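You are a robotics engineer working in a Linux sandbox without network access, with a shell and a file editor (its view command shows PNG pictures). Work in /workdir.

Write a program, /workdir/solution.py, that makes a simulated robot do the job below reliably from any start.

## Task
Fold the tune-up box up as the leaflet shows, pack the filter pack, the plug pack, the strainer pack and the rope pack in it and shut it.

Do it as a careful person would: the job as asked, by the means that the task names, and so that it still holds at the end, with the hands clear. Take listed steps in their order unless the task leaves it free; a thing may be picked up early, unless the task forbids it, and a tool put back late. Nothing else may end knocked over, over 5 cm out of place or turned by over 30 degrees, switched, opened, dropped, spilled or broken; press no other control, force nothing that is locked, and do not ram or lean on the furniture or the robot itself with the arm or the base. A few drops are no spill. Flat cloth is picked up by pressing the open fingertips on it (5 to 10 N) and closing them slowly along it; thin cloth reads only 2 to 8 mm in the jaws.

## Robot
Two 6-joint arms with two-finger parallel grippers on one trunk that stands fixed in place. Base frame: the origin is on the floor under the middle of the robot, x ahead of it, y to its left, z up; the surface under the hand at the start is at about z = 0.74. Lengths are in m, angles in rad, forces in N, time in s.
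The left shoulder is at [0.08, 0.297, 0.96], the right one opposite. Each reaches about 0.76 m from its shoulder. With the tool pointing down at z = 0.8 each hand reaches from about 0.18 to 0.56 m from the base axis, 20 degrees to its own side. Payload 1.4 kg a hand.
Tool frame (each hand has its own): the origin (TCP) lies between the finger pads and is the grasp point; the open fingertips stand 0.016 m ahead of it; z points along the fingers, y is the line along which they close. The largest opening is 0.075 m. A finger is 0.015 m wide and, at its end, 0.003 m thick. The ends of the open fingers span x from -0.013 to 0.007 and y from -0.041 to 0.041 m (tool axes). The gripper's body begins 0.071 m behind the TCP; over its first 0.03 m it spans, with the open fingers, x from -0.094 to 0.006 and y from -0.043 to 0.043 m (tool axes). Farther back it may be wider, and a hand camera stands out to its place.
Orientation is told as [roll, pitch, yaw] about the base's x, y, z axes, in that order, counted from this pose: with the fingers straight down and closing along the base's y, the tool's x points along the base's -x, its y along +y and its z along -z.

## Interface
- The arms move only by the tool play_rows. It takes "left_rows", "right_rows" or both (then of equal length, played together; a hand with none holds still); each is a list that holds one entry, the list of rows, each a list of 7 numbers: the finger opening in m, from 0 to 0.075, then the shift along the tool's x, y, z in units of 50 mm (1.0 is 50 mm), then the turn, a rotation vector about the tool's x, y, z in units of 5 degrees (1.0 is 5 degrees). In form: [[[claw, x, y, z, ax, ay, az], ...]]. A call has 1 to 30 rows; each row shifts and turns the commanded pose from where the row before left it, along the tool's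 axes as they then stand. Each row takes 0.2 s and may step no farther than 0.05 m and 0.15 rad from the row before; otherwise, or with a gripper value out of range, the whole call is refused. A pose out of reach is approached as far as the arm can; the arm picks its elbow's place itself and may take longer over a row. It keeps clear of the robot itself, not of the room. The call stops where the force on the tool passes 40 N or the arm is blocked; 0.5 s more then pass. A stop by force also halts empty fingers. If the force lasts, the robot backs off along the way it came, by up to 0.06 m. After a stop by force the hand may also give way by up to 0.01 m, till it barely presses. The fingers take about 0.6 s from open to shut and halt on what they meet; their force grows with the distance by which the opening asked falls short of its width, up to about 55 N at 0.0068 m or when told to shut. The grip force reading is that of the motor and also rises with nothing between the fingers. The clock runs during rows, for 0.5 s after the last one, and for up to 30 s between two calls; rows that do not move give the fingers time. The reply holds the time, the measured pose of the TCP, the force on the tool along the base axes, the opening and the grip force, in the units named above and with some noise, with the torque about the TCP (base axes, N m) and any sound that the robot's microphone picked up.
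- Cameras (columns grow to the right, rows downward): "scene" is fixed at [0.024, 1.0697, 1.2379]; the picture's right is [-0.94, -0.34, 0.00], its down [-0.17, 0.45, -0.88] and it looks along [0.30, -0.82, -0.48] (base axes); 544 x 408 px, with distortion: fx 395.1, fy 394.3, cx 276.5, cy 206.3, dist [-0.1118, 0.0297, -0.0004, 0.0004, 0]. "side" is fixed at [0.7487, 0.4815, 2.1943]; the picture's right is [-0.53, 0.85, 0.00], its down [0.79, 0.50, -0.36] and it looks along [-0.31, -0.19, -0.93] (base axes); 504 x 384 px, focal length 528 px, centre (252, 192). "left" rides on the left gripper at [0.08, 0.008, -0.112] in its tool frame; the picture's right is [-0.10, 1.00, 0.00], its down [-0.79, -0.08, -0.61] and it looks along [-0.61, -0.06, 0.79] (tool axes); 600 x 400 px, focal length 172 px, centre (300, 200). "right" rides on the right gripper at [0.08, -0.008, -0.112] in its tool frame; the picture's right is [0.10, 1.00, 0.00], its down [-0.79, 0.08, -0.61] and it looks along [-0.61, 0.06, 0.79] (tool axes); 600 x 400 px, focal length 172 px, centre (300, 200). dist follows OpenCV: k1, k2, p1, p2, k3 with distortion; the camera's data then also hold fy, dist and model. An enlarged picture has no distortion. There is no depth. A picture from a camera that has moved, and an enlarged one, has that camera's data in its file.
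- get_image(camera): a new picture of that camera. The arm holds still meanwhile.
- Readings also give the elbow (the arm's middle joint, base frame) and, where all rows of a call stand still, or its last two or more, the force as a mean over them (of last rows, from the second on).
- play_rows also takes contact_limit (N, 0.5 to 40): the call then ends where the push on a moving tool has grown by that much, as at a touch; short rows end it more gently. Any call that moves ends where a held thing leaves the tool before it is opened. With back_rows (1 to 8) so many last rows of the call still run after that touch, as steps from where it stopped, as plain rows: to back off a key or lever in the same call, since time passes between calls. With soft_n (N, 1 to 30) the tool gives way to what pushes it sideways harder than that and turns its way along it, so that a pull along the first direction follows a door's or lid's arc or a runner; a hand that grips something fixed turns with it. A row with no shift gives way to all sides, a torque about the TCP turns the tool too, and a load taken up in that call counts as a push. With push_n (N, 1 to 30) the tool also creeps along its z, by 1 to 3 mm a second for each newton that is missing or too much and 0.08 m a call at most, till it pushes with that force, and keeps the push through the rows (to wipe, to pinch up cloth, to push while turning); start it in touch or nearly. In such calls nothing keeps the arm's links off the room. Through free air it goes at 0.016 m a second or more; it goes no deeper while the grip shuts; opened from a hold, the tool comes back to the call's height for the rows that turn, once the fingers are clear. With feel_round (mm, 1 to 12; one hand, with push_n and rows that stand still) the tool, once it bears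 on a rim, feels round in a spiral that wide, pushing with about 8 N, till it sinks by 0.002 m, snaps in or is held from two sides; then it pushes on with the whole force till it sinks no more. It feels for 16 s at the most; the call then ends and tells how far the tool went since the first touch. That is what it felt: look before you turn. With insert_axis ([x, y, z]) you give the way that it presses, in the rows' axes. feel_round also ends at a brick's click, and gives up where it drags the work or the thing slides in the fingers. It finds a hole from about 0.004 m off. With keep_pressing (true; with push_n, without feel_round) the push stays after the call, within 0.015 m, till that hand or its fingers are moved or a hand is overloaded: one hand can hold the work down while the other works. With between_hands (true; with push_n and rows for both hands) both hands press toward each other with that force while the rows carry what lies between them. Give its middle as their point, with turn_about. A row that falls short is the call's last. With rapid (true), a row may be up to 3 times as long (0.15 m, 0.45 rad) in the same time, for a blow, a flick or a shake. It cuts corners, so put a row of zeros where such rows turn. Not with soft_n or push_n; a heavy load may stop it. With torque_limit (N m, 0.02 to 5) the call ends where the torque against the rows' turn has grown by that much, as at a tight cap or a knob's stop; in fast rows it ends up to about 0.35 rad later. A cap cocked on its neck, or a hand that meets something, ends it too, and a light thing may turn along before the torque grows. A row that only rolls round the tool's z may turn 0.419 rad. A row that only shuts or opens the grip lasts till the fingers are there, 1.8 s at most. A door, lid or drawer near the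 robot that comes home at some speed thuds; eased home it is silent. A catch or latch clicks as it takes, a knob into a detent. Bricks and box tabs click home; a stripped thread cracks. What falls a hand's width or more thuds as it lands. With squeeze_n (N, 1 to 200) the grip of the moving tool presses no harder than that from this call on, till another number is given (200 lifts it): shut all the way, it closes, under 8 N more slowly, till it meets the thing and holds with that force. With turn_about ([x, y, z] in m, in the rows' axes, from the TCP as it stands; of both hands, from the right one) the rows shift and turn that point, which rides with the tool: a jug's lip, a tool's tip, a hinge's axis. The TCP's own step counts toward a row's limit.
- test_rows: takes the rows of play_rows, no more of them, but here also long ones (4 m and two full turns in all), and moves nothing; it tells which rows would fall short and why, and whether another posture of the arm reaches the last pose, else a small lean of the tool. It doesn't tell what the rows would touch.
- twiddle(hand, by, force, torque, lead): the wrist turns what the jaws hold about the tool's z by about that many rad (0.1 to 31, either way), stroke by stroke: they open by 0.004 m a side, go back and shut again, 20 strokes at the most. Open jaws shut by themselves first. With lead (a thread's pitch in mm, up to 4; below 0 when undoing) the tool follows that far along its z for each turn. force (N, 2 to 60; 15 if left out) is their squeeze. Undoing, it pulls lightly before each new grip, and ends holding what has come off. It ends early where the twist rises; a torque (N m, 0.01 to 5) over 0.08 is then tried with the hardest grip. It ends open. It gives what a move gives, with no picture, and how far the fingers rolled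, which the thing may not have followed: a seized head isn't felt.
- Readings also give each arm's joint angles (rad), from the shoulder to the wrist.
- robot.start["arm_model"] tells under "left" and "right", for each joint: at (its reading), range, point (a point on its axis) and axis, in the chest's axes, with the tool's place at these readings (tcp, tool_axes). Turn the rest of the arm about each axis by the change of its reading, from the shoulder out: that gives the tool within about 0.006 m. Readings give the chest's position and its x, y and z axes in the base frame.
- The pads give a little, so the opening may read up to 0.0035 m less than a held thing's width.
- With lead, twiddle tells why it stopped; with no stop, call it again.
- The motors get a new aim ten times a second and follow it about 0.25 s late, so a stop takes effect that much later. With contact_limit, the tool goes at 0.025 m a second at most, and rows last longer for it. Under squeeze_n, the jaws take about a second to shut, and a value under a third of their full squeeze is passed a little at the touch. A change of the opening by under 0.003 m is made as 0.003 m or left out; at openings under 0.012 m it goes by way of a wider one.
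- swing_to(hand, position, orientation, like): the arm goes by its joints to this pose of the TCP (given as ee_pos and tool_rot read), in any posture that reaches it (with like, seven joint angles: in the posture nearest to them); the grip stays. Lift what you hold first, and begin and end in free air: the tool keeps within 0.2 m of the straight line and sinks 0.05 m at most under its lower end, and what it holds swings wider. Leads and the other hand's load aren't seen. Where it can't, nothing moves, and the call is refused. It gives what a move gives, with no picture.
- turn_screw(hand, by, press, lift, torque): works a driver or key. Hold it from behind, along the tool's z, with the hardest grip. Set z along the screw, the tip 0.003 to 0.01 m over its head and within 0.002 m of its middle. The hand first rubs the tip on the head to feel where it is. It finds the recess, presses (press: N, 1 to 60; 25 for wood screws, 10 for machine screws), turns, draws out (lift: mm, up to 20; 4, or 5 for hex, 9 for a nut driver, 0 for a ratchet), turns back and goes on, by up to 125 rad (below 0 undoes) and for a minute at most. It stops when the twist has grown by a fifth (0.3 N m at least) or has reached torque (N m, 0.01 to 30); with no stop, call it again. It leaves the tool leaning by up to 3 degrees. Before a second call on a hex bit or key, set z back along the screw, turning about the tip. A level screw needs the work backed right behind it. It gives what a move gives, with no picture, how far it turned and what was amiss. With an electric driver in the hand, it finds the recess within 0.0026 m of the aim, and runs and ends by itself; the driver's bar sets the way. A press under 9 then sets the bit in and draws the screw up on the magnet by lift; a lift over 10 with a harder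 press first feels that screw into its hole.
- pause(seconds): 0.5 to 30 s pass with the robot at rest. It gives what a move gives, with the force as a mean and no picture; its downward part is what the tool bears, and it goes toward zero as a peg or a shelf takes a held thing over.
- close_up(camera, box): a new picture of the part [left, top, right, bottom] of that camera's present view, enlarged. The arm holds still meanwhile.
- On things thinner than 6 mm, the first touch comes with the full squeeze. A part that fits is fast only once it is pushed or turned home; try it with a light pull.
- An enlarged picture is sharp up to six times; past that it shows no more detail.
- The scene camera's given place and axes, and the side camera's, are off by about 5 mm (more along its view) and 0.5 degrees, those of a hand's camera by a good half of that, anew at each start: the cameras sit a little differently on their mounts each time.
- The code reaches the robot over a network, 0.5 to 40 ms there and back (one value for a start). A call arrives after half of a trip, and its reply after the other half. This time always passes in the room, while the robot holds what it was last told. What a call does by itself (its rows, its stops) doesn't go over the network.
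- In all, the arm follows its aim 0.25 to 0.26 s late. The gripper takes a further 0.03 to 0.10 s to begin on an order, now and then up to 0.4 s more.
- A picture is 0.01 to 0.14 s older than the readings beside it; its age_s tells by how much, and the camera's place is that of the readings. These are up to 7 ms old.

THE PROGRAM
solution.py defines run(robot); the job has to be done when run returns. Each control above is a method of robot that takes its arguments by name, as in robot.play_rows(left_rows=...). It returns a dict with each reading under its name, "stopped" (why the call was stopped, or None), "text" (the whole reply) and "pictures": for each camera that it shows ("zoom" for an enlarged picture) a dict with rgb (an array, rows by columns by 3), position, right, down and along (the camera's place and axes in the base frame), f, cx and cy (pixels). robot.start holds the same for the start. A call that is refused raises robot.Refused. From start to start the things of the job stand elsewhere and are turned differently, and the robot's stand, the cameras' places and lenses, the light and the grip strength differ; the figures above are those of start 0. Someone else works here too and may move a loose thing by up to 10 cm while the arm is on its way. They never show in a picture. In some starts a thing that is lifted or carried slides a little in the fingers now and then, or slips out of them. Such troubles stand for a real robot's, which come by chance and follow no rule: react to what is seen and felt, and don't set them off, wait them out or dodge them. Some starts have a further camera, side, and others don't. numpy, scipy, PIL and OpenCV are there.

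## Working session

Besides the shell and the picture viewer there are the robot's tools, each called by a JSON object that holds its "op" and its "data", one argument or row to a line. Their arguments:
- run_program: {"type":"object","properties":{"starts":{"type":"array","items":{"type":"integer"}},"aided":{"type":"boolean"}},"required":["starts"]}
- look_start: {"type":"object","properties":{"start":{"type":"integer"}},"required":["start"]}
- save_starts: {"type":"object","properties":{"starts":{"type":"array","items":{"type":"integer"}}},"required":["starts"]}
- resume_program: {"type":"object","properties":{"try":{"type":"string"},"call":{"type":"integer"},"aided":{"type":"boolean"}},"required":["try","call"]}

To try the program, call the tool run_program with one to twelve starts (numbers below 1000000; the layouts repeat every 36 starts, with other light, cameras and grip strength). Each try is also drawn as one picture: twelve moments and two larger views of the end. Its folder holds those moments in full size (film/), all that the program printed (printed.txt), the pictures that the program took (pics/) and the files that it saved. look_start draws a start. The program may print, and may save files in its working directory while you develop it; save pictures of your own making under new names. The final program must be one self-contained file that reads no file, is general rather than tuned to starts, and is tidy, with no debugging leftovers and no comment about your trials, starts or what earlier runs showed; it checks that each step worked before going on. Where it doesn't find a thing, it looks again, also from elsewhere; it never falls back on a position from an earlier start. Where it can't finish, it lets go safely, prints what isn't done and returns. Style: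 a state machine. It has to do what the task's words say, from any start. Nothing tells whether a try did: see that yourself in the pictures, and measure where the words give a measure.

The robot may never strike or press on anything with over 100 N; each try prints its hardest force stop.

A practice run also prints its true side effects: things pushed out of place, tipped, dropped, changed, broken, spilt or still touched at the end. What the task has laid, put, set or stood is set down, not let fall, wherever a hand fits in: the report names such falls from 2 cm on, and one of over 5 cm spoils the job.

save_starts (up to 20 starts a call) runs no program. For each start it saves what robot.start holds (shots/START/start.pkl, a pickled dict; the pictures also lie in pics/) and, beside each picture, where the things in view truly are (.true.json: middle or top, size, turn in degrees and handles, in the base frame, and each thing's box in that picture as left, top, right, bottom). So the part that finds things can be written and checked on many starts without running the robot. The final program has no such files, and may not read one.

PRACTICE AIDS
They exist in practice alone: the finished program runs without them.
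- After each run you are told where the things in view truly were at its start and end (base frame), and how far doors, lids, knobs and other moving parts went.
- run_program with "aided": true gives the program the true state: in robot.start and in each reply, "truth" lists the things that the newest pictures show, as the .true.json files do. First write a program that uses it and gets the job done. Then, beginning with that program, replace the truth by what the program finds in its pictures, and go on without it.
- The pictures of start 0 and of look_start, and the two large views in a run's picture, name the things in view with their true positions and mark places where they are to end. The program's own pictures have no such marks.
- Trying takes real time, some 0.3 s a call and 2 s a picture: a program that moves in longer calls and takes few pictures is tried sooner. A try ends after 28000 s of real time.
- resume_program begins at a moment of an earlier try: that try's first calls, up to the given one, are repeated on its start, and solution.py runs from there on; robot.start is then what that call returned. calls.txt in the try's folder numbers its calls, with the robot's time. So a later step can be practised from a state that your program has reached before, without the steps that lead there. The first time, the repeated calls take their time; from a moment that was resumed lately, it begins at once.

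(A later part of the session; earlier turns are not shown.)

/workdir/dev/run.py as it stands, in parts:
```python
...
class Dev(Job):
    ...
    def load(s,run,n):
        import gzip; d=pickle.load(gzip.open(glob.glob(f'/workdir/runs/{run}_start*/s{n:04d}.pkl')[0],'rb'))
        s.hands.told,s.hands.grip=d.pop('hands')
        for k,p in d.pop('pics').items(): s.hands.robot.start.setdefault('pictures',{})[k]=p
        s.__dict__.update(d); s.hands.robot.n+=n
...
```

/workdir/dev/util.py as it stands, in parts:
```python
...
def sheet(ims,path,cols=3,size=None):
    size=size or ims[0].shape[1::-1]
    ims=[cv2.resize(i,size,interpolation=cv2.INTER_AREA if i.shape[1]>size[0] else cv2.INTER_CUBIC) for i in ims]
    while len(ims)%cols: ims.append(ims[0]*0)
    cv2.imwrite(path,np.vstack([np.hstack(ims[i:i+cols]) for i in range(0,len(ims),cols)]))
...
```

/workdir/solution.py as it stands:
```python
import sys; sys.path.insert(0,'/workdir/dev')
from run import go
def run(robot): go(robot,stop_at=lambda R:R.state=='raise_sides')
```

```bash
cd /workdir; sed -n 331,561p src/g_fold.py; cat src/h_shut.py
```

```text
        way, spot = -(length + 12) * box[:3, 0], np.array([166.0, 70.0, 0.0])
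        if length < 15 or not self.fits(shift(way) @ box):
            raise NoRoom("no room to draw the blank nearer")
        inward = heading(arm_base("left") - apply(box, spot))
        for tilt, camera in itertools.product(range(0, 61, 6), (0, -25, 25)):
            T = tip_pose(leaning(tilt, inward, inward + camera), apply(box, spot), (7, 0, TIP))
            poses = [shift(0, 0, 50) @ T, T, shift(way) @ T]
            rated.append((self.ease("left", poses, 0, EVERYTHING, blocks, 6) - 0.1 * tilt - 0.02 * abs(camera), inv(box) @ T))
        T = self.best(rated, "reach behind the blank")
        self.park("right")
        self.travel("left", shift(0, 0, 50) @ box @ T, grip=0)
        self.look("left")
        self.stroke("left", self.estimate.box() @ T, way, 5)
        self.estimate.move_box(shift(way * length / (length + 12)) @ self.estimate.box())
        self.disturbed(drift=15)
        self.look("left")

    # -- turning the ears in

    def touching(self, R, angles, panel, spot):
        """The pose in which the closed fingers touch a panel's outer face at a spot, or else its free edge."""
        F = self.estimate.frames(changes=angles)[panel]
        normal = -F[:3, 2]
        T = tip_pose(R, apply(F, spot) - normal * (TIP_CORNERS @ R.T @ normal).min(), TIP_POINT)
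        away = normal if normal[2] > 0.5 else unit(normal * (1, 1, 0))
        slab = Blocks({panel: panel_block(panel, F)})
        balls = finger_balls(T, 0)
        step = 0.0
        while (depth := -slab.gaps(balls + np.r_[step * away, 0])[0]) > 0.5:
            step += depth
        return shift(step * away) @ T

    def ear_pose(self, ear, R, angle):
        side = PANELS[ear][0]
        spot = spot_on(ear, np.sign(PANELS[side][1][0]) * 120, 45)
        return self.touching(R, {ear: angle, side: FORK_ANGLE}, ear, spot)

    def fork_poses(self, side, end):
        """Poses in which the fingers stand on the floor at one end of a side wall, with the wall between them."""
        _, point, axis, _ = PANELS[side]
        for along, camera, pitch in itertools.product((36, 48, 60), (-1, 1), (-32, -22, -12, 0, 12, 22, 32)):
            R = rot(axis, FORK_ANGLE - 90) @ aim(-Z, camera * Y) @ rot(Y, pitch)
            tip = (np.interp(pitch, (-5, 5), (-5, 7)), 0, TIP)
            yield 0.1 * abs(pitch), self.estimate.box() @ tip_pose(R, (point[0], end * along, CARD), tip)

    def ear_ways(self, hand, ear):
        """Tool orientations to push an ear with."""
        side, angles, ways = PANELS[ear][0], (-20, 0, 35, 70, 110, EAR_PEAK), []
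        blocks = [self.blocks({ear: max(a, 0), side: FORK_ANGLE}) for a in angles]
        touched = [ear, *self.low_panels()]
        for tilt, R in leanings((0, 14, 26)):
            if posture(hand, self.ear_pose(ear, R, 90))[1] > 5:
                poses = [self.ear_pose(ear, R, a) for a in angles]
                ways.append(self.way_through(hand, poses, [0] * len(poses), touched, blocks, 0.1 * tilt, R))
        return ways

    def hover_over(self, hand, T, height, grip):
        """Goes above a pose on the box and looks; returns the pose, corrected by what was seen."""
        on_box = inv(self.estimate.box()) @ T
        self.travel(hand, shift(0, 0, height) @ T, grip=grip)
        self.look(hand)
        return self.estimate.box() @ on_box

    def fork(self, hand, T):
        """Keeps a side wall upright between the fingers and presses the blank down."""
        T = self.hover_over(hand, T, 72, 36)
        self.go(hand, shift(0, 0, 20) @ T, shift(0, 0, HOVER) @ T, grip=[36, 24], speed=70)
        self.hands.set_grip(hand, 5)
        self.bear_down(hand, T, 17, within=4)
        self.note("#fork", hand)

    def push_ear(self, hand, ear, R):
        self.hover_over(hand, self.ear_pose(ear, R, self.estimate.angles()[ear] - 22), 50, 0)
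        self.disturbed(ear, PANELS[ear][0])
        poses = [self.ear_pose(ear, R, a) for a in np.linspace(self.estimate.angles()[ear] - 22, EAR_PEAK, 9)]
        self.go(hand, *poses, speed=70, settle=1)
        self.note("peak", hand)
        self.hands.pause(8)
        back = [self.ear_pose(ear, R, a) for a in np.linspace(EAR_PEAK, 60, 4)[1:]]
        self.go(hand, *back, shift(0, 0, 50) @ back[-1], speed=100)

    def plan_back_ear(self, ear):
        side, touched = PANELS[ear][0], [PANELS[ear][0], *self.low_panels()]
        blocks = self.blocks({ear: EAR_PEAK, side: FORK_ANGLE})
        holds = [(self.ease("right", [T, shift(0, 0, 50) @ T], 30, touched, blocks), cost, T)
                 for cost, T in self.fork_poses(side, -1) if self.inland(apply(T, TIP_POINT)) > 4]
        ways = self.ear_ways("left", ear) if any(hold[0] >= 0 for hold in holds) else []
        return self.plan_together("left", [ways], holds, "turn the " + ear + " in")

    def turn_back_ear(self, ear, hold, turns):
        """The right hand keeps the side wall from tipping in, which would jam the ear on the card below."""
        self.park("left")
        self.fork("right", hold)
        self.push_ear("left", ear, turns[0])
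        self.lift_off("right", 70, gap=30)
        self.look("left")

    def plan_front_ear(self, ear):
        spots = [(0.04 * abs(u) + 0.04 * (60 - v), (u, v)) for u in (-35, 0, 35) for v in (20, 50)]
        ways = self.ear_ways("right", ear)
        holds = self.floor_holds("left", spots, self.blocks({ear: 140})) if any(way[0] >= 0 for way in ways) else []
        return self.plan_together("right", [ways], holds, "turn the " + ear + " in")

    def turn_front_ear(self, ear, hold, turns):
        """The back ears now prop the side walls, so the left hand only holds the floor."""
        self.park("right")
        self.hold_down("left", hold)
        self.push_ear("right", ear, turns[0])
        self.lift_off("left", 70)
        self.look("right")

    # -- rolling the front wall over

    def front_path(self):
        """Stages (pose, opening, push) in which the inner fingertip raises the front wall and wraps the inner wall
        round the ears, while the outer finger comes to back the front wall."""
        box = self.estimate.box()
        return [(box @ tip_pose(rot(X, lean) @ aim(-Z, -X), (-40, w - 86.6, z), (1, gap / 2, TIP)), gap, box[:3, 1:3] @ push)
                for w, z, *push, lean, gap in FRONT_SWEEP]

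    def palm_on_ridge(self):
        """The pose in which the fingers enclose the front wall and the palm's edge rests on it."""
        return self.estimate.box() @ tip_pose(rot(Y, 24) @ aim(-Z, -X), (68, -83.3, 57), PALM_EDGE)

    def plan_front(self):
        touched = ["front", "ridge", "inner", "near front ear", "far front ear", *self.low_panels()]
        blocks = self.blocks({"front": 90, "ridge": 90, "inner": 90})
        poses, gaps, _ = zip(*self.front_path())
        ease, cost, balls, _ = self.way_through("right", poses, gaps, touched, blocks, 0.0, None)
        if ease >= 0:
            ease = min(ease, self.joint_room("right", shift(0, 10, -10) @ self.palm_on_ridge()) - 16 - self.fussiness)
            balls = np.vstack([balls, coarse_balls("right", self.palm_on_ridge(), 13)]) + (0, 0, 0, 10)
        spots = [(0.1 * abs(u + 35), (u, v)) for u in (-35, -10) for v in (35, 55)]
        return self.plan_together("right", [[(ease, cost, balls, None)]], self.floor_holds("left", spots, blocks),
                                  "roll the front wall over")[0]

    def sweep(self, T, gap, push):
        self.go("right", self.pushing("right", T, push, (1, gap / 2, TIP)), grip=gap, settle=1, speed=50, turn=20, squeeze_n=20)

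    def lock_front(self):
        """Presses the ridge down with the palm and works the inner wall to and fro until its tabs click in."""
        hand = "right"
        self.hands.set_grip(hand, 0, squeeze_n=25)
        self.note("shut", hand)
        self.hands.set_grip(hand, 13, squeeze_n=200)
        T, inward = self.palm_on_ridge(), self.estimate.box()[:3, 1]
        T = shift(inward * ((apply(self.where(hand), TIP_POINT) - apply(T, TIP_POINT)) @ inward)) @ T
        self.go(hand, shift(0, 0, 8) @ T, speed=40, turn=15, settle=1)
        for depth in (0, 4, 8, 12):
            self.go(hand, shift(0, 0, -depth) @ T, speed=25, settle=1)
            self.note(f"down {depth}", hand)
            if self.hands.heard_click or self.hands.force(hand)[2] > 14:
                break
        for force in (22, 26, 28, 30, 30, 32):
            for act in (lambda: self.press(hand, T[:3, :3], PALM_EDGE, force),
                        lambda: self.hands.set_grip(hand, 0, squeeze_n=30),
                        lambda: self.hands.set_grip(hand, 13, squeeze_n=200)):
                if self.hands.heard_click:
                    return
                act()
                self.note("work", hand)

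    def roll_front(self, hold):
        """Returns whether the tabs clicked in and the wall stays upright."""
        self.park("right")
        self.hold_down("left", hold)
        self.travel("right", shift(0, 0, 50) @ self.front_path()[0][0], grip=0)
        self.look("right")
        path = self.front_path()
        self.disturbed("front", "ridge")
        self.hands.heard_click = False
        self.home_in("right", path[0][0], within=2)
        for stage in path[1:]:
            self.sweep(*stage)
        self.lock_front()
        if self.hands.heard_click:
            self.assume(LOCKED)
            self.unsure = {"front"}
        self.go("right", shift(0, 0, 10) @ self.where("right"), grip=16, speed=60, squeeze_n=200)
        self.go("right", shift(0, 0, 10) @ self.front_path()[-1][0], speed=60, turn=20)
        self.lift_off("right", 60, gap=30 if self.hands.heard_click else 16)
        self.lift_off("left", 70)
        self.look("left")
        return self.hands.heard_click and self.estimate.angles()["front"] > 80

    # -- folding the back wall up, with the lid on the table

    def tilt(self):
        return self.estimate.angles()["back"] if self.estimate.lying_on == "back" else 0.0

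    def tipped(self, tilt):
        return {"lying on": "back", "back": tilt}

    def plan_rock(self, *plans):
        """Picks a grasp on a side wall and the first of the lists of tilts that the arm can follow."""
        rated = []
        for rank, plan in enumerate(plans):
            tilts = (self.tilt(), *plan)
            floors = [self.estimate.frames(changes=self.tipped(tilt))["floor"] for tilt in tilts]
            blocks = [self.blocks(self.tipped(tilt)) for tilt in (tilts[0], *tilts, tilts[-1])]
            for u, v, z, side, pitch in itertools.product((-96.5, 96.5), (-25, 0, 25), (27, 35), (-1, 1), range(0, 41, 4)):
                grasp = tip_pose(aim(-Z, side * Y) @ rot(Y, side * pitch), (u, v, z), TIP_POINT)
                poses = [F @ grasp for F in floors]
                poses = [poses[0] @ shift(0, 0, -45), *poses, poses[-1] @ shift(0, 0, -45)]
                rated.append((self.ease("left", poses, 20, SIDES, blocks, 8) - 0.2 * z - 8 * rank, (grasp, plan)))
        return self.best(rated, "tip the tray")

    def rock(self, grasp, tilts):
        """Takes the tray by a side wall and tips it about the back crease."""
        hand = "left"
        self.park(other(hand))
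        self.take_wall(hand, grasp, 30, 45)
        grasp = inv(self.estimate.frames()["floor"]) @ self.where(hand)
        pivot = apply(inv(grasp), PANELS["back"][1])
        self.disturbed(drift=8)
        for a, b in zip((self.tilt(), *tilts), tilts):
            floors = [self.estimate.frames(changes=self.tipped(t))["floor"] for t in np.linspace(a, b, 2 + int(abs(b - a) / 6))]
            self.go(hand, *[self.pushing(hand, F @ grasp, -2 * Z, pivot) for F in floors], speed=60, turn=18, settle=2)
            self.note(f"tilt {b}", hand)
            if b > a:
                self.estimate.lying_on = "back"
                self.assume({"back": BACK_AT_REST}, 6.0)
                self.hands.pause(10)
        self.go(hand, self.where(hand), grip=30, settle=2, squeeze_n=200)
        self.note("opened", hand)
        self.go(hand, self.where(hand) @ shift(0, 0, -45), speed=100)
        self.rebase(hand)
        if tilts[-1] <= 0:
            self.estimate.lying_on = "floor"
            self.disturbed("back")
        self.look(hand)
from g_fold import *


# ---------------------------------------------------------------- shutting the lid

RIDGE_TOP = (-82.5, 56.0)
LID_HALF_SHUT = 50.0
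LID_TAKEN = 62.0
TUCK = ((63, 85), (64, 102), (66, 113), (72, 113), (77, 110))       # lid and flap while the flap goes in
SHUT = {"back": 89, "lid": 92, "flap": 88, "near wing": 90, "far wing": 90, "near back ear": 90, "far back ear": 90}
FRONT_WALL = ["front", "ridge", "inner", "near front ear", "far front ear"]


class Closer(Folder):
    def lid_pose(self, way, lid, back=90.0):
        """Closed fingers on the lid: the farther it is shut, the nearer to its hinge."""
        R, u = way
        spot = spot_on("lid", u, np.interp(lid, (15, LID_HALF_SHUT), (135, 45)))
        return self.touching(R, {"back": back, "lid": lid}, "lid", spot)

    def back_pose(self, way, back=90.0):
        R, u = way
        return self.touching(R, {"back": back}, "back", spot_on("back", u, 36))

    def corner_pose(self, way, lid, flap):
        """The pose and opening with one fingertip on the lid and the other on its flap."""
        side, pitch = way
        frames = self.estimate.frames(changes={"back": 90, "lid": lid, "flap": flap})
        tips = [apply(frames[panel], spot_on("flap", 0, out)) for panel, out in (("lid", -24), ("flap", 28))]
        along = frames["floor"][:3, 0]
        R = aim(np.cross(tips[0] - tips[1], along), side * along) @ rot(Y, pitch)
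        return tip_pose(R, np.mean(tips, 0), TIP_POINT), np.linalg.norm(tips[0] - tips[1])

    def ridge_pose(self, way):
        R = self.corner_pose(way, 90, 50)[0][:3, :3]
        return tip_pose(R, apply(self.estimate.box(), (0, *RIDGE_TOP)), TIP_POINT)

    def plan_shutting(self):
        """How the left hand pushes lid and back wall, and how the right one holds the front wall and the flap."""
        angles, yaw = self.estimate.angles(), heading(self.estimate.box()[:, 0])
        stages = [(angles["lid"], angles["back"]), (angles["lid"], 90), (30, 90), (LID_HALF_SHUT, 90)]
        blocks = [self.blocks({"lid": lid, "back": back}) for lid, back in stages]
        pushes, tucks = [], []
        for u, tilt, aside, camera in itertools.product((-30, 0), (30, 40), (-30, 0, 30), range(0, 360, 30)):
            way = leaning(tilt, yaw + 90 + aside, camera), u
            if posture("left", self.back_pose(way))[1] > 5:
                poses = [self.lid_pose(way, *stage) for stage in stages] + [self.back_pose(way)]
                ease = self.ease("left", poses, 0, ["back", "lid", "flap"], blocks + blocks[-1:])
                pushes.append((ease, 0.05 * abs(u) + 0.03 * abs(aside), coarse_balls("left", poses[-2], 0), way))
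        stages = ((LID_TAKEN, 55), TUCK[2], TUCK[-1], (91, -15))
        blocks = [self.blocks({"back": 90, "lid": lid, "flap": max(flap, 90 * (lid > 90))}) for lid, flap in stages]
        for way in itertools.product((-1, 1), (-20, -10, 0, 10, 20)):
            poses = [self.corner_pose(way, *stage)[0] for stage in stages] + [self.ridge_pose(way)]
            ease = self.ease("right", poses, 40, ["flap", "lid", *FRONT_WALL], blocks + blocks[-1:])
            if min(self.joint_room("right", T) for T in self.way_to_corner(way)[0]) > 8:
                tucks.append((ease, 0.15 * abs(way[1]), coarse_balls("right", poses[0], 55), way))
        rooms = [(min(a[0], b[0], ball_gap(a[2], b[2]) - ARMS_APART), a, b) for a in pushes for b in tucks]
        return self.best([(room - a[1] - b[1], (a[3], b[3])) for room, a, b in rooms if room >= 0], "shut the lid")

    def lower_lid(self, push, tuck):
        """The right hand holds the front wall while the left one raises the back wall and brings the wings in."""
        self.park("left")
        self.travel("right", shift(0, 0, 35) @ self.ridge_pose(tuck), grip=0)
        self.look("right")
        self.bear_down("right", self.ridge_pose(tuck), 10)
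        self.note("holding", "right")
        angles = self.estimate.angles()
        self.travel("left", self.lid_pose(push, angles["lid"], angles["back"] - 9) @ shift(0, 0, -30), grip=0)
        self.look("left")
        angles = self.estimate.angles()
        first = min(angles["lid"], LID_HALF_SHUT)
        self.disturbed("back", "lid", "flap")
        self.go("left", *[self.lid_pose(push, angles["lid"], back) for back in np.linspace(angles["back"] - 9, 90, 7)],
                *[self.lid_pose(push, lid) for lid in np.linspace(first, LID_HALF_SHUT, 8)], speed=70, settle=1)
        self.note("swept", "left")
        self.assume({"back": 90, "lid": LID_HALF_SHUT})

    def way_to_corner(self, tuck):
        """The right hand's poses from the front wall up round the flap, then along with the lid's corner; its opening."""
        T, gap = self.corner_pose(tuck, LID_TAKEN, np.clip(self.estimate.angles()["flap"] - 10, 50, 80))
        corners = [apply(self.estimate.frames(changes={"back": 90, "lid": lid})["lid"], PANELS["flap"][1])
                   for lid in np.linspace(LID_HALF_SHUT - 14, LID_TAKEN, 5)]
        arc = [shift(corner - corners[-1]) @ T for corner in corners]
        aside = shift(-60 * self.estimate.box()[:3, 1]) @ self.ridge_pose(tuck)
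        return [shift(0, 0, 20) @ aside, shift(0, 0, 100) @ aside, shift(0, 0, 15) @ arc[0]], arc, gap

    def take_corner(self, push, tuck):
        """The right hand takes the lid over at its flap, and the left one moves behind the back wall."""
        rise, arc, gap = self.way_to_corner(tuck)
        self.go("right", shift(0, 0, 12) @ self.where("right"), *rise, grip=[0, 0, gap, gap], speed=90, squeeze_n=200)
        self.rebase("right")
        self.go("right", *arc, speed=50, settle=1)
        self.note("taken", "left", "right")
        away = shift(0, 0, -22)
        self.go("left", self.where("left") @ away, self.back_pose(push, 70) @ away @ away, self.back_pose(push, 70),
                self.back_pose(push), speed=60, settle=1)
        self.note("backed", "left", "right")

    def tuck_flap(self, push, tuck):
        """Both hands make up for what the soft joints give way to the flap's spring."""
        extra = {hand: np.zeros(3) for hand in HANDS}
        for lid, flap in TUCK:
            T, gap = self.corner_pose(tuck, lid, flap)
            goals = {"left": self.back_pose(push), "right": T}
            for _ in range(3):
                self.move({h: [shift(extra[h]) @ goals[h]] for h in HANDS}, grips={"right": gap}, speed=30, turn=20, settle=1)
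                short = {h: apply(goals[h], TIP_POINT) - apply(self.where(h), TIP_POINT) for h in HANDS}
                self.note(f"tuck {lid} {flap} x={extra['left'][1]:.0f},{extra['right'][1]:.0f},{extra['right'][2]:.0f}", "left", "right")
                if max(map(np.linalg.norm, short.values())) < 2.0:
                    break
                extra = {h: np.clip(extra[h] + 0.9 * short[h], -20, 20) for h in HANDS}

    def press_home(self, push, tuck):
        for lid, flap in ((78, 70), (80, 25), (86, 0), (91, -15)):
            T, gap = self.corner_pose(tuck, lid, flap)
            self.move({"left": [self.back_pose(push)], "right": [T]}, grips={"right": gap}, speed=30, turn=20, settle=1)
            self.note(f"press {lid}", "left", "right")
        self.hands.pause(5)
        self.note("home", "right")
        self.lift_off("right")
        self.go("left", self.back_pose(push, 70), self.back_pose(push, 70) @ shift(0, 0, -60), speed=80)

    def shut(self, push, tuck):
        self.lower_lid(push, tuck)
        self.take_corner(push, tuck)
        self.tuck_flap(push, tuck)
        self.press_home(push, tuck)
        self.assume(SHUT)
```

```bash
cd /workdir; cat dev/plan_all.py dev/mock.py dev/util.py dev/ed.py; cat /tmp/edge.py; ls runs | tail -8; ls runs/094_start5 | head -80
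```

```text
"""Kinematic dry run of the whole job on the saved layouts, with stubbed seeing."""
import sys; sys.path.insert(0,'/workdir/dev')
from run import *
from mock import Mock
import json,traceback
EDGE={0:186,1:196,2:282,3:248,4:188,5:340,6:192,7:188,8:242,9:248,10:188,11:180,12:190,13:288,14:244,15:232,16:240,17:182,18:234,19:286,20:292,21:288,22:236,23:192,24:188,25:286,26:182,27:190,28:206,29:340,30:240,31:292,32:242,33:290,34:242,35:242}
def truth(k):
    th={}
    for f in glob.glob(f'/workdir/shots/{k}/pics/*.true.json'): th.update({t['name']:t for t in json.load(open(f))['things']})
    return th
class Dry(Job):
    def __init__(s,k):
        m=Mock(k); super().__init__(m); s.th=truth(k); s.kk=k; s.out=[]
        s.hands.force=lambda h:np.array([0,0,.1]); s.bear_down=lambda h,T,*a,**k:s.go(h,T); s.level=lambda p:None
        s.look=lambda h:None; s.refind_box=lambda v:None; s.overview=lambda m=0:None; s.fit_box=lambda *a:True
        s.see_held=lambda h,n,g:g; s.find_packs=lambda n:None
    def note(s,t,*h): pass
    def view(s,c,around=None): return None if s.state!='survey' or s.edges else s.prepare(c,s.hands.robot.start['pictures'][c])
    def survey(s):
        s.find_box=lambda:s.estimate.move_box(true_box(s.th)); s.find_box()
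        s.find_leaflet([s.view(c) for c in ('scene',*HANDS)]); s.edges=[(X,EDGE[s.kk]),(Y,-540)]
        for n in PACK_SIZES:
            t=s.th[n+' pack']; s.put(n,planar(t['centre'][0]*1e3,t['centre'][1]*1e3,t['yaw'],t['centre'][2]*1e3))
        Estimate.fit_fingertips=lambda *a:True
        s.out.append('L%d/%d'%tuple(len(s.learn_arm(h)) for h in HANDS)); s.learn_hands(); s.out.append(''.join(sorted(h[0] for h in s.learnt))); return 'make_room'
    def spot_packs(s,c,names,doubt=0): return []
    def take(s,name,hand,*a): s.hands.robot.width=PACK_SIZES[name][1]/1e3; super().take(name,hand,*a); s.out.append(hand[0]+':'+name[:2])
    def set_down(s,g,in_box): n=s.held[1]; super().set_down(g,in_box); s.out[-1]+='>box' if in_box else '>'+ints(s.pose_of(n)[:2,3])
    def fetch(s,name,hand,*a): super().fetch(name,hand,*a); s.out.append(hand[0]+':fetch '+name[:2])
    def drag(s,g): super().drag(g); s.out.append('@'+ints([*g[:2,3],heading(g[:,0])]))
    def pull_in(s): super().pull_in(); s.out.append('PULL')
    def bend(s,p):
        s.park(other(p.hand)); s.travel(p.hand,p.pose(0,height=65),grip=OPEN); s.out.append(p.hand[0]+':'+SHORT[p.crease])
        a=s.angle(p.crease); s.assume({p.crease:12 if a<5 else {'ridge':16,'flap':60}.get(p.crease,45 if a<40 else 86)})
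        if a>=5: s.out.pop()
    def push_ear(s,h,ear,R): super().push_ear(h,ear,R); s.assume({ear:85}); s.out.append(SHORT[ear])
    def lock_front(s): super().lock_front(); s.hands.heard_click=True; s.out.append('F')
    def rock(s,*a): super().rock(*a); s.out.append('rock')
    def recover(s):
        s.out.append('TROUBLE('+s.why+')')
        if sum(o.startswith('TROUBLE') for o in s.out)>=2: raise SystemExit
        super().recover()
    def step(s):
        try: return super().step()
        except Trouble as e: s.why=s.state+': '+str(e); raise
def one(k):
    t=time.time(); R=Dry(k); import io
    with contextlib.redirect_stdout(io.StringIO()):
        try: R.run()
        except SystemExit: pass
        except Exception: R.out.append(traceback.format_exc()[-600:])
    if R.state!='done': pickle.dump({a:getattr(R,a) for a in ('estimate','things','packed','edges','state','held')},open(f'/tmp/dry{k}.pkl','wb'))
    return f"{k} {R.state} {time.time()-t:.0f}s "+' '.join(R.out)
if __name__=='__main__':
    import multiprocessing as mp
    ks=list(map(int,sys.argv[1:])) or range(36)
    with mp.Pool(2) as p:
        for l in p.imap(one,ks): print(l,flush=True)
"""dry run: python3 dev/mock.py [state.pkl]  (kinematics only)"""
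import sys,pickle,os,runpy,copy; sys.path.insert(0,'/workdir/src'); sys.path.insert(0,'/workdir/dev')
from b_arm import *
class Mock:
    class Refused(Exception): pass
    mock=True; width=.003; sq=200
    def __init__(s,k=21):
        s.start=pickle.load(open(f'/workdir/shots/{k}/start.pkl','rb')); s.r=dict(s.start); s.r['stopped']=None; s.r['text']=''; s.n=0
        s.start['stopped']=None
        s.T={h:Hands(s).pose(h) for h in HANDS}
    def put(s,h,T):
        s.T[h]=T; s.r[h+'_ee_pos']=(T[:3,3]/1000).tolist(); s.r[h+'_tool_rot']=Rotation.from_matrix(T[:3,:3]@TOOL_DOWN).as_euler('xyz').tolist()
    def play_rows(s,**k):
        s.sq=k.get('squeeze_n',s.sq); s.n+=1; assert set(k)<={'left_rows','right_rows','contact_limit','back_rows','soft_n','push_n','keep_pressing','torque_limit','squeeze_n','turn_about','rapid'},k
        for h in HANDS:
            if h+'_rows' in k:
                rows=k[h+'_rows'][0]; assert 1<=len(rows)<=30
                T=s.T[h]; z0=T[2,3] if abs(s.r[h+'_contact_force'][2])<10 and len(rows)<6 else -1e3 if len(rows)>=6 else T[2,3]+7
                for r in rows:
                    assert 0<=r[0]<=.075 and np.linalg.norm(r[1:4])<=1 and np.linalg.norm(r[4:])*5<=8.59,r
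                    T=T@frame(from_rotvec(np.array(r[4:])*5),np.array(r[1:4])*50)
                s.put(h,T); s.r[h+'_finger_gap']=max(rows[-1][0],s.width if s.sq==12 else .003); s.r[h+'_contact_force']=[0,0,20*(s.T[h][2,3]<z0-5)]
        s.r['time']+=1; return copy.copy(s.r)
    def pause(s,seconds): return copy.copy(s.r)
    def swing_to(s,hand,position,orientation,like):
        s.put(hand,frame(Rotation.from_euler('xyz',orientation).as_matrix()@TOOL_DOWN,np.array(position)*1e3)); return copy.copy(s.r)
    def pic(s,c):
        p=dict(s.start['pictures'][c])
        if c in HANDS:
            C=s.T[c]@camera_mount(c); p.update(position=C[:3,3]/1e3,right=C[:3,0],down=C[:3,1],along=C[:3,2],rgb=p['rgb']*0)
        return p
    def get_image(s,camera): return {'pictures':{camera:s.pic(camera)}}
    def close_up(s,camera,box): return {'pictures':{'zoom':s.pic(camera)}}
if __name__=='__main__':
    os.makedirs('/tmp/mock',exist_ok=True); os.chdir('/tmp/mock')
    m=Mock(); runpy.run_path('/workdir/solution.py')['run'](m); print('calls',m.n)
import sys,pickle,json,glob; sys.path.insert(0,'/workdir/src')
from d_see import *
def draw(view,B,angles={},pose=None,im=None,col=(0,255,0),k=1):
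    if im is None: im=cv2.resize(view.rgb[:,:,::-1],None,fx=k,fy=k,interpolation=cv2.INTER_CUBIC)
    F=panel_frames(angles)
    for n,(pa,pt,ax,o) in PANELS.items():
        P=apply(B@F[n],np.c_[o,np.full(len(o),CARD)])
        for a,b in zip(P,np.roll(P,-1,0)):
            S=np.linspace(a,b,8); c=apply(inv(view.pose if pose is None else pose),S); S=S[c[:,2]>20]
            if len(S)>1: cv2.polylines(im,[np.round(((view.project(S,pose)+.5)*k-.5)*16).astype(np.int32)],False,col,1,cv2.LINE_AA,4)
    return im
def sheet(ims,path,cols=3,size=None):
    size=size or ims[0].shape[1::-1]
    ims=[cv2.resize(i,size,interpolation=cv2.INTER_AREA if i.shape[1]>size[0] else cv2.INTER_CUBIC) for i in ims]
    while len(ims)%cols: ims.append(ims[0]*0)
    cv2.imwrite(path,np.vstack([np.hstack(ims[i:i+cols]) for i in range(0,len(ims),cols)]))
def true_box(th):
    b=th['tune-up box']; return planar(b['centre'][0]*1e3,b['centre'][1]*1e3,b['yaw'],TABLE_Z)
def sub(p,*pairs):
    p='/workdir/'+p; s=open(p).read()
    for a,b in zip(pairs[::2],pairs[1::2]):
        assert a in s,(p,a); s=s.replace(a,b)
    open(p,'w').write(s)
def cut(p,a,b,new):
    p='/workdir/'+p; s=open(p).read(); i=s.index(a); j=s.index(b,i) if b else len(s); open(p,'w').write(s[:i]+new+s[j:])
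import sys; sys.path.insert(0,'/workdir/dev')
from run import *
class Still:
    def __init__(s,k): s.start=pickle.load(open(f'/workdir/shots/{k}/start.pkl','rb'))
est=pickle.load(open('/workdir/dev/start_est.pkl','rb')); out=[]
for k in range(36):
    R=Rig(Still(k)); R.estimate=est[k]; V=[R.prepare(h,R.hands.robot.start['pictures'][h]) for h in HANDS]
    a=table_edge(V,X,np.arange(100.,400,2),np.arange(-430.,500,10)); b=table_edge(V[1:],Y,np.arange(-700.,-380,2),np.arange(-700.,-(a[1] if a else 200)-10,6))
    out.append(f"{k}: "+' '.join(f'{e[1]:.0f}/{heading(e[0]):.0f}' if e else '-' for e in (a,b)))
print(' | '.join(out))
088_start21
089_start21
090_start21
091_start21
092_start21
093_start21
094_start0
094_start5
calls.txt
e025.pkl
film
film.png
log.txt
p007.pkl
p008.pkl
p009.pkl
p010.pkl
p029.pkl
p030.pkl
p031.pkl
p032.pkl
p033.pkl
p034.pkl
p035.pkl
p036.pkl
p037.pkl
p038.pkl
p039.pkl
p040.pkl
pics
printed.txt
s0000.pkl
s0070.pkl
s0076.pkl
s0082.pkl
solution.py
v001.pkl
v002.pkl
v003.pkl
v011.pkl
v012.pkl
v013.pkl
v014.pkl
v015.pkl
v016.pkl
v017.pkl
v018.pkl
v019.pkl
v020.pkl
v021.pkl
v022.pkl
v023.pkl
v024.pkl
v025.pkl
v026.pkl
v028.pkl
v041.pkl
v042.pkl
v043.pkl
v047.pkl
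v048.pkl
v049.pkl
```

```bash
cd /workdir; cat > /tmp/m.py <<'E'
import sys; sys.path.insert(0,'/workdir/dev')
from run import *
ims=[]
for k in (0,2,6,16,26,29):
    s=pickle.load(open(f'/workdir/shots/{k}/start.pkl','rb')); ims.append(np.asarray(s['pictures']['right']['rgb'])[:,:,::-1].copy())
sheet(ims,'/workdir/view/a.png',3)
E
python3 /tmp/m.py; cat runs/094_start5/log.txt | cut -c1-170 | grep -v '#fit\| v[0-9]' | head -70
```

```text
[0] 0s == survey
[1] 0s fit s 12 0.98 d=7,-9,0
[2] 0s fit l 70 0.99 d=-4,4,0
[3] 0s fit r 70 0.98 d=1,0,-3
[6] 0s leaflet 756,311,13 88
[7] 0s sight s filter 485,-119,-26 m4.1 p1.00 g2.7
[8] 0s sight s filter 480,-105,164 m1.8 p1.00 g0.4
[8] 0s sight s filter 557,-195,-64 m31.4 p1.00 g0.5
[8] 0s    p8 filter off by 9,-3 -2
[8] 0s sight s plug 599,-54,69 m3.2 p1.00 g2.6
[9] 0s sight s plug 600,-54,60 m1.9 p1.00 g0.4
[9] 0s sight s plug 706,-479,-63 m17.2 p1.00 g0.6
[9] 0s    p9 plug off by 8,-3 4
[9] 0s sight s strainer 396,-10,-49 m1.0 p1.00 g2.4
[9] 0s    p7 strainer off by 7,-1 0
[9] 0s sight s rope 740,-30,52 m4.7 p1.00 g2.7
[10] 0s sight s rope 736,-21,1 m0.6 p1.00 g0.4
[10] 0s    p10 rope off by 8,-3 -0
[13] 11s fit l 24 0.98 d=-3,-1,1
[15] 13s fit l 24 1.00 d=-1,-1,0
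[17] 16s fit l 24 0.99 d=0,1,0
[19] 20s fit l 24 0.99 d=1,0,0
[21] 25s fit l 24 0.99 d=-1,-3,0
[23] 29s fit l 24 0.98 d=-1,1,0
[25] 33s fit l 24 0.99 d=0,2,0
[27] 40s fit l 24 1.00 d=0,-1,0
[30] 49s fit r 24 1.00 d=-5,1,0
[32] 51s fit r 24 0.66 d=2,1,1
[34] 54s fit r 24 0.92 d=3,-3,0
[36] 58s fit r 24 0.92 d=1,0,0
[38] 63s fit r 24 0.98 d=-3,3,0
[40] 67s fit r 24 0.97 d=2,0,0
[42] 71s fit r 24 0.99 d=0,-1,0
[42] 71s edges 342/-0.8 -470/87.8
[45] 81s fit l 24 0.97 d=1,0,0
[47] 81s fit l 24 0.97 d=0,0,0
[48] 81s sight s filter 479,-108,-24 m2.5 p0.83 g2.6
[49] 81s sight s filter 478,-103,-16 m0.5 p0.81 g0.4
[49] 81s    p30 filter off by 7,-1 -2
[49] 81s sight s plug 613,-73,-1 m4.5 p0.56 g2.6
[50] 81s sight s plug 601,-53,54 m2.0 p0.53 g0.4
[50] 81s    p31 plug off by 9,-2 -2
[50] 81s sight s strainer 396,-9,-49 m0.8 p1.00 g2.4
[50] 81s    p29 strainer off by 7,0 -0
[58] 96s sight l rope 732,-30,-9 m1.5 p0.42 g2.8
[59] 96s sight l rope 724,-24,0 m9.5 p1.00 g0.5
[62] 103s sight r rope 717,-35,16 m2.1 p0.25 g2.8
[63] 103s sight r rope 712,-44,-1 m1.2 p0.36 g0.5
[68] 112s sight l rope 721,-17,-4 m1.9 p0.36 g3.7
[69] 112s sight l rope 720,-16,-2 m1.2 p0.39 g0.6
[69] 112s RECOVER no sight of the pack: rope
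[70] 114s == survey
[71] 114s fit s 12 0.99 d=3,-3,0
[72] 114s fit l 70 0.94 d=-5,1,-1
[73] 114s fit r 70 0.99 d=1,-2,1
[76] 114s leaflet 759,347,0 1
[76] 114s RECOVER the leaflet is not to be seen
[76] 114s == survey
[77] 114s fit s 12 0.99 d=4,-7,0
[78] 114s fit l 70 0.95 d=-2,0,0
[79] 114s fit r 70 0.99 d=-1,-1,0
[82] 114s leaflet 762,347,1 1
[82] 114s RECOVER the leaflet is not to be seen
[82] 114s == survey
[82] 114s END survey
```

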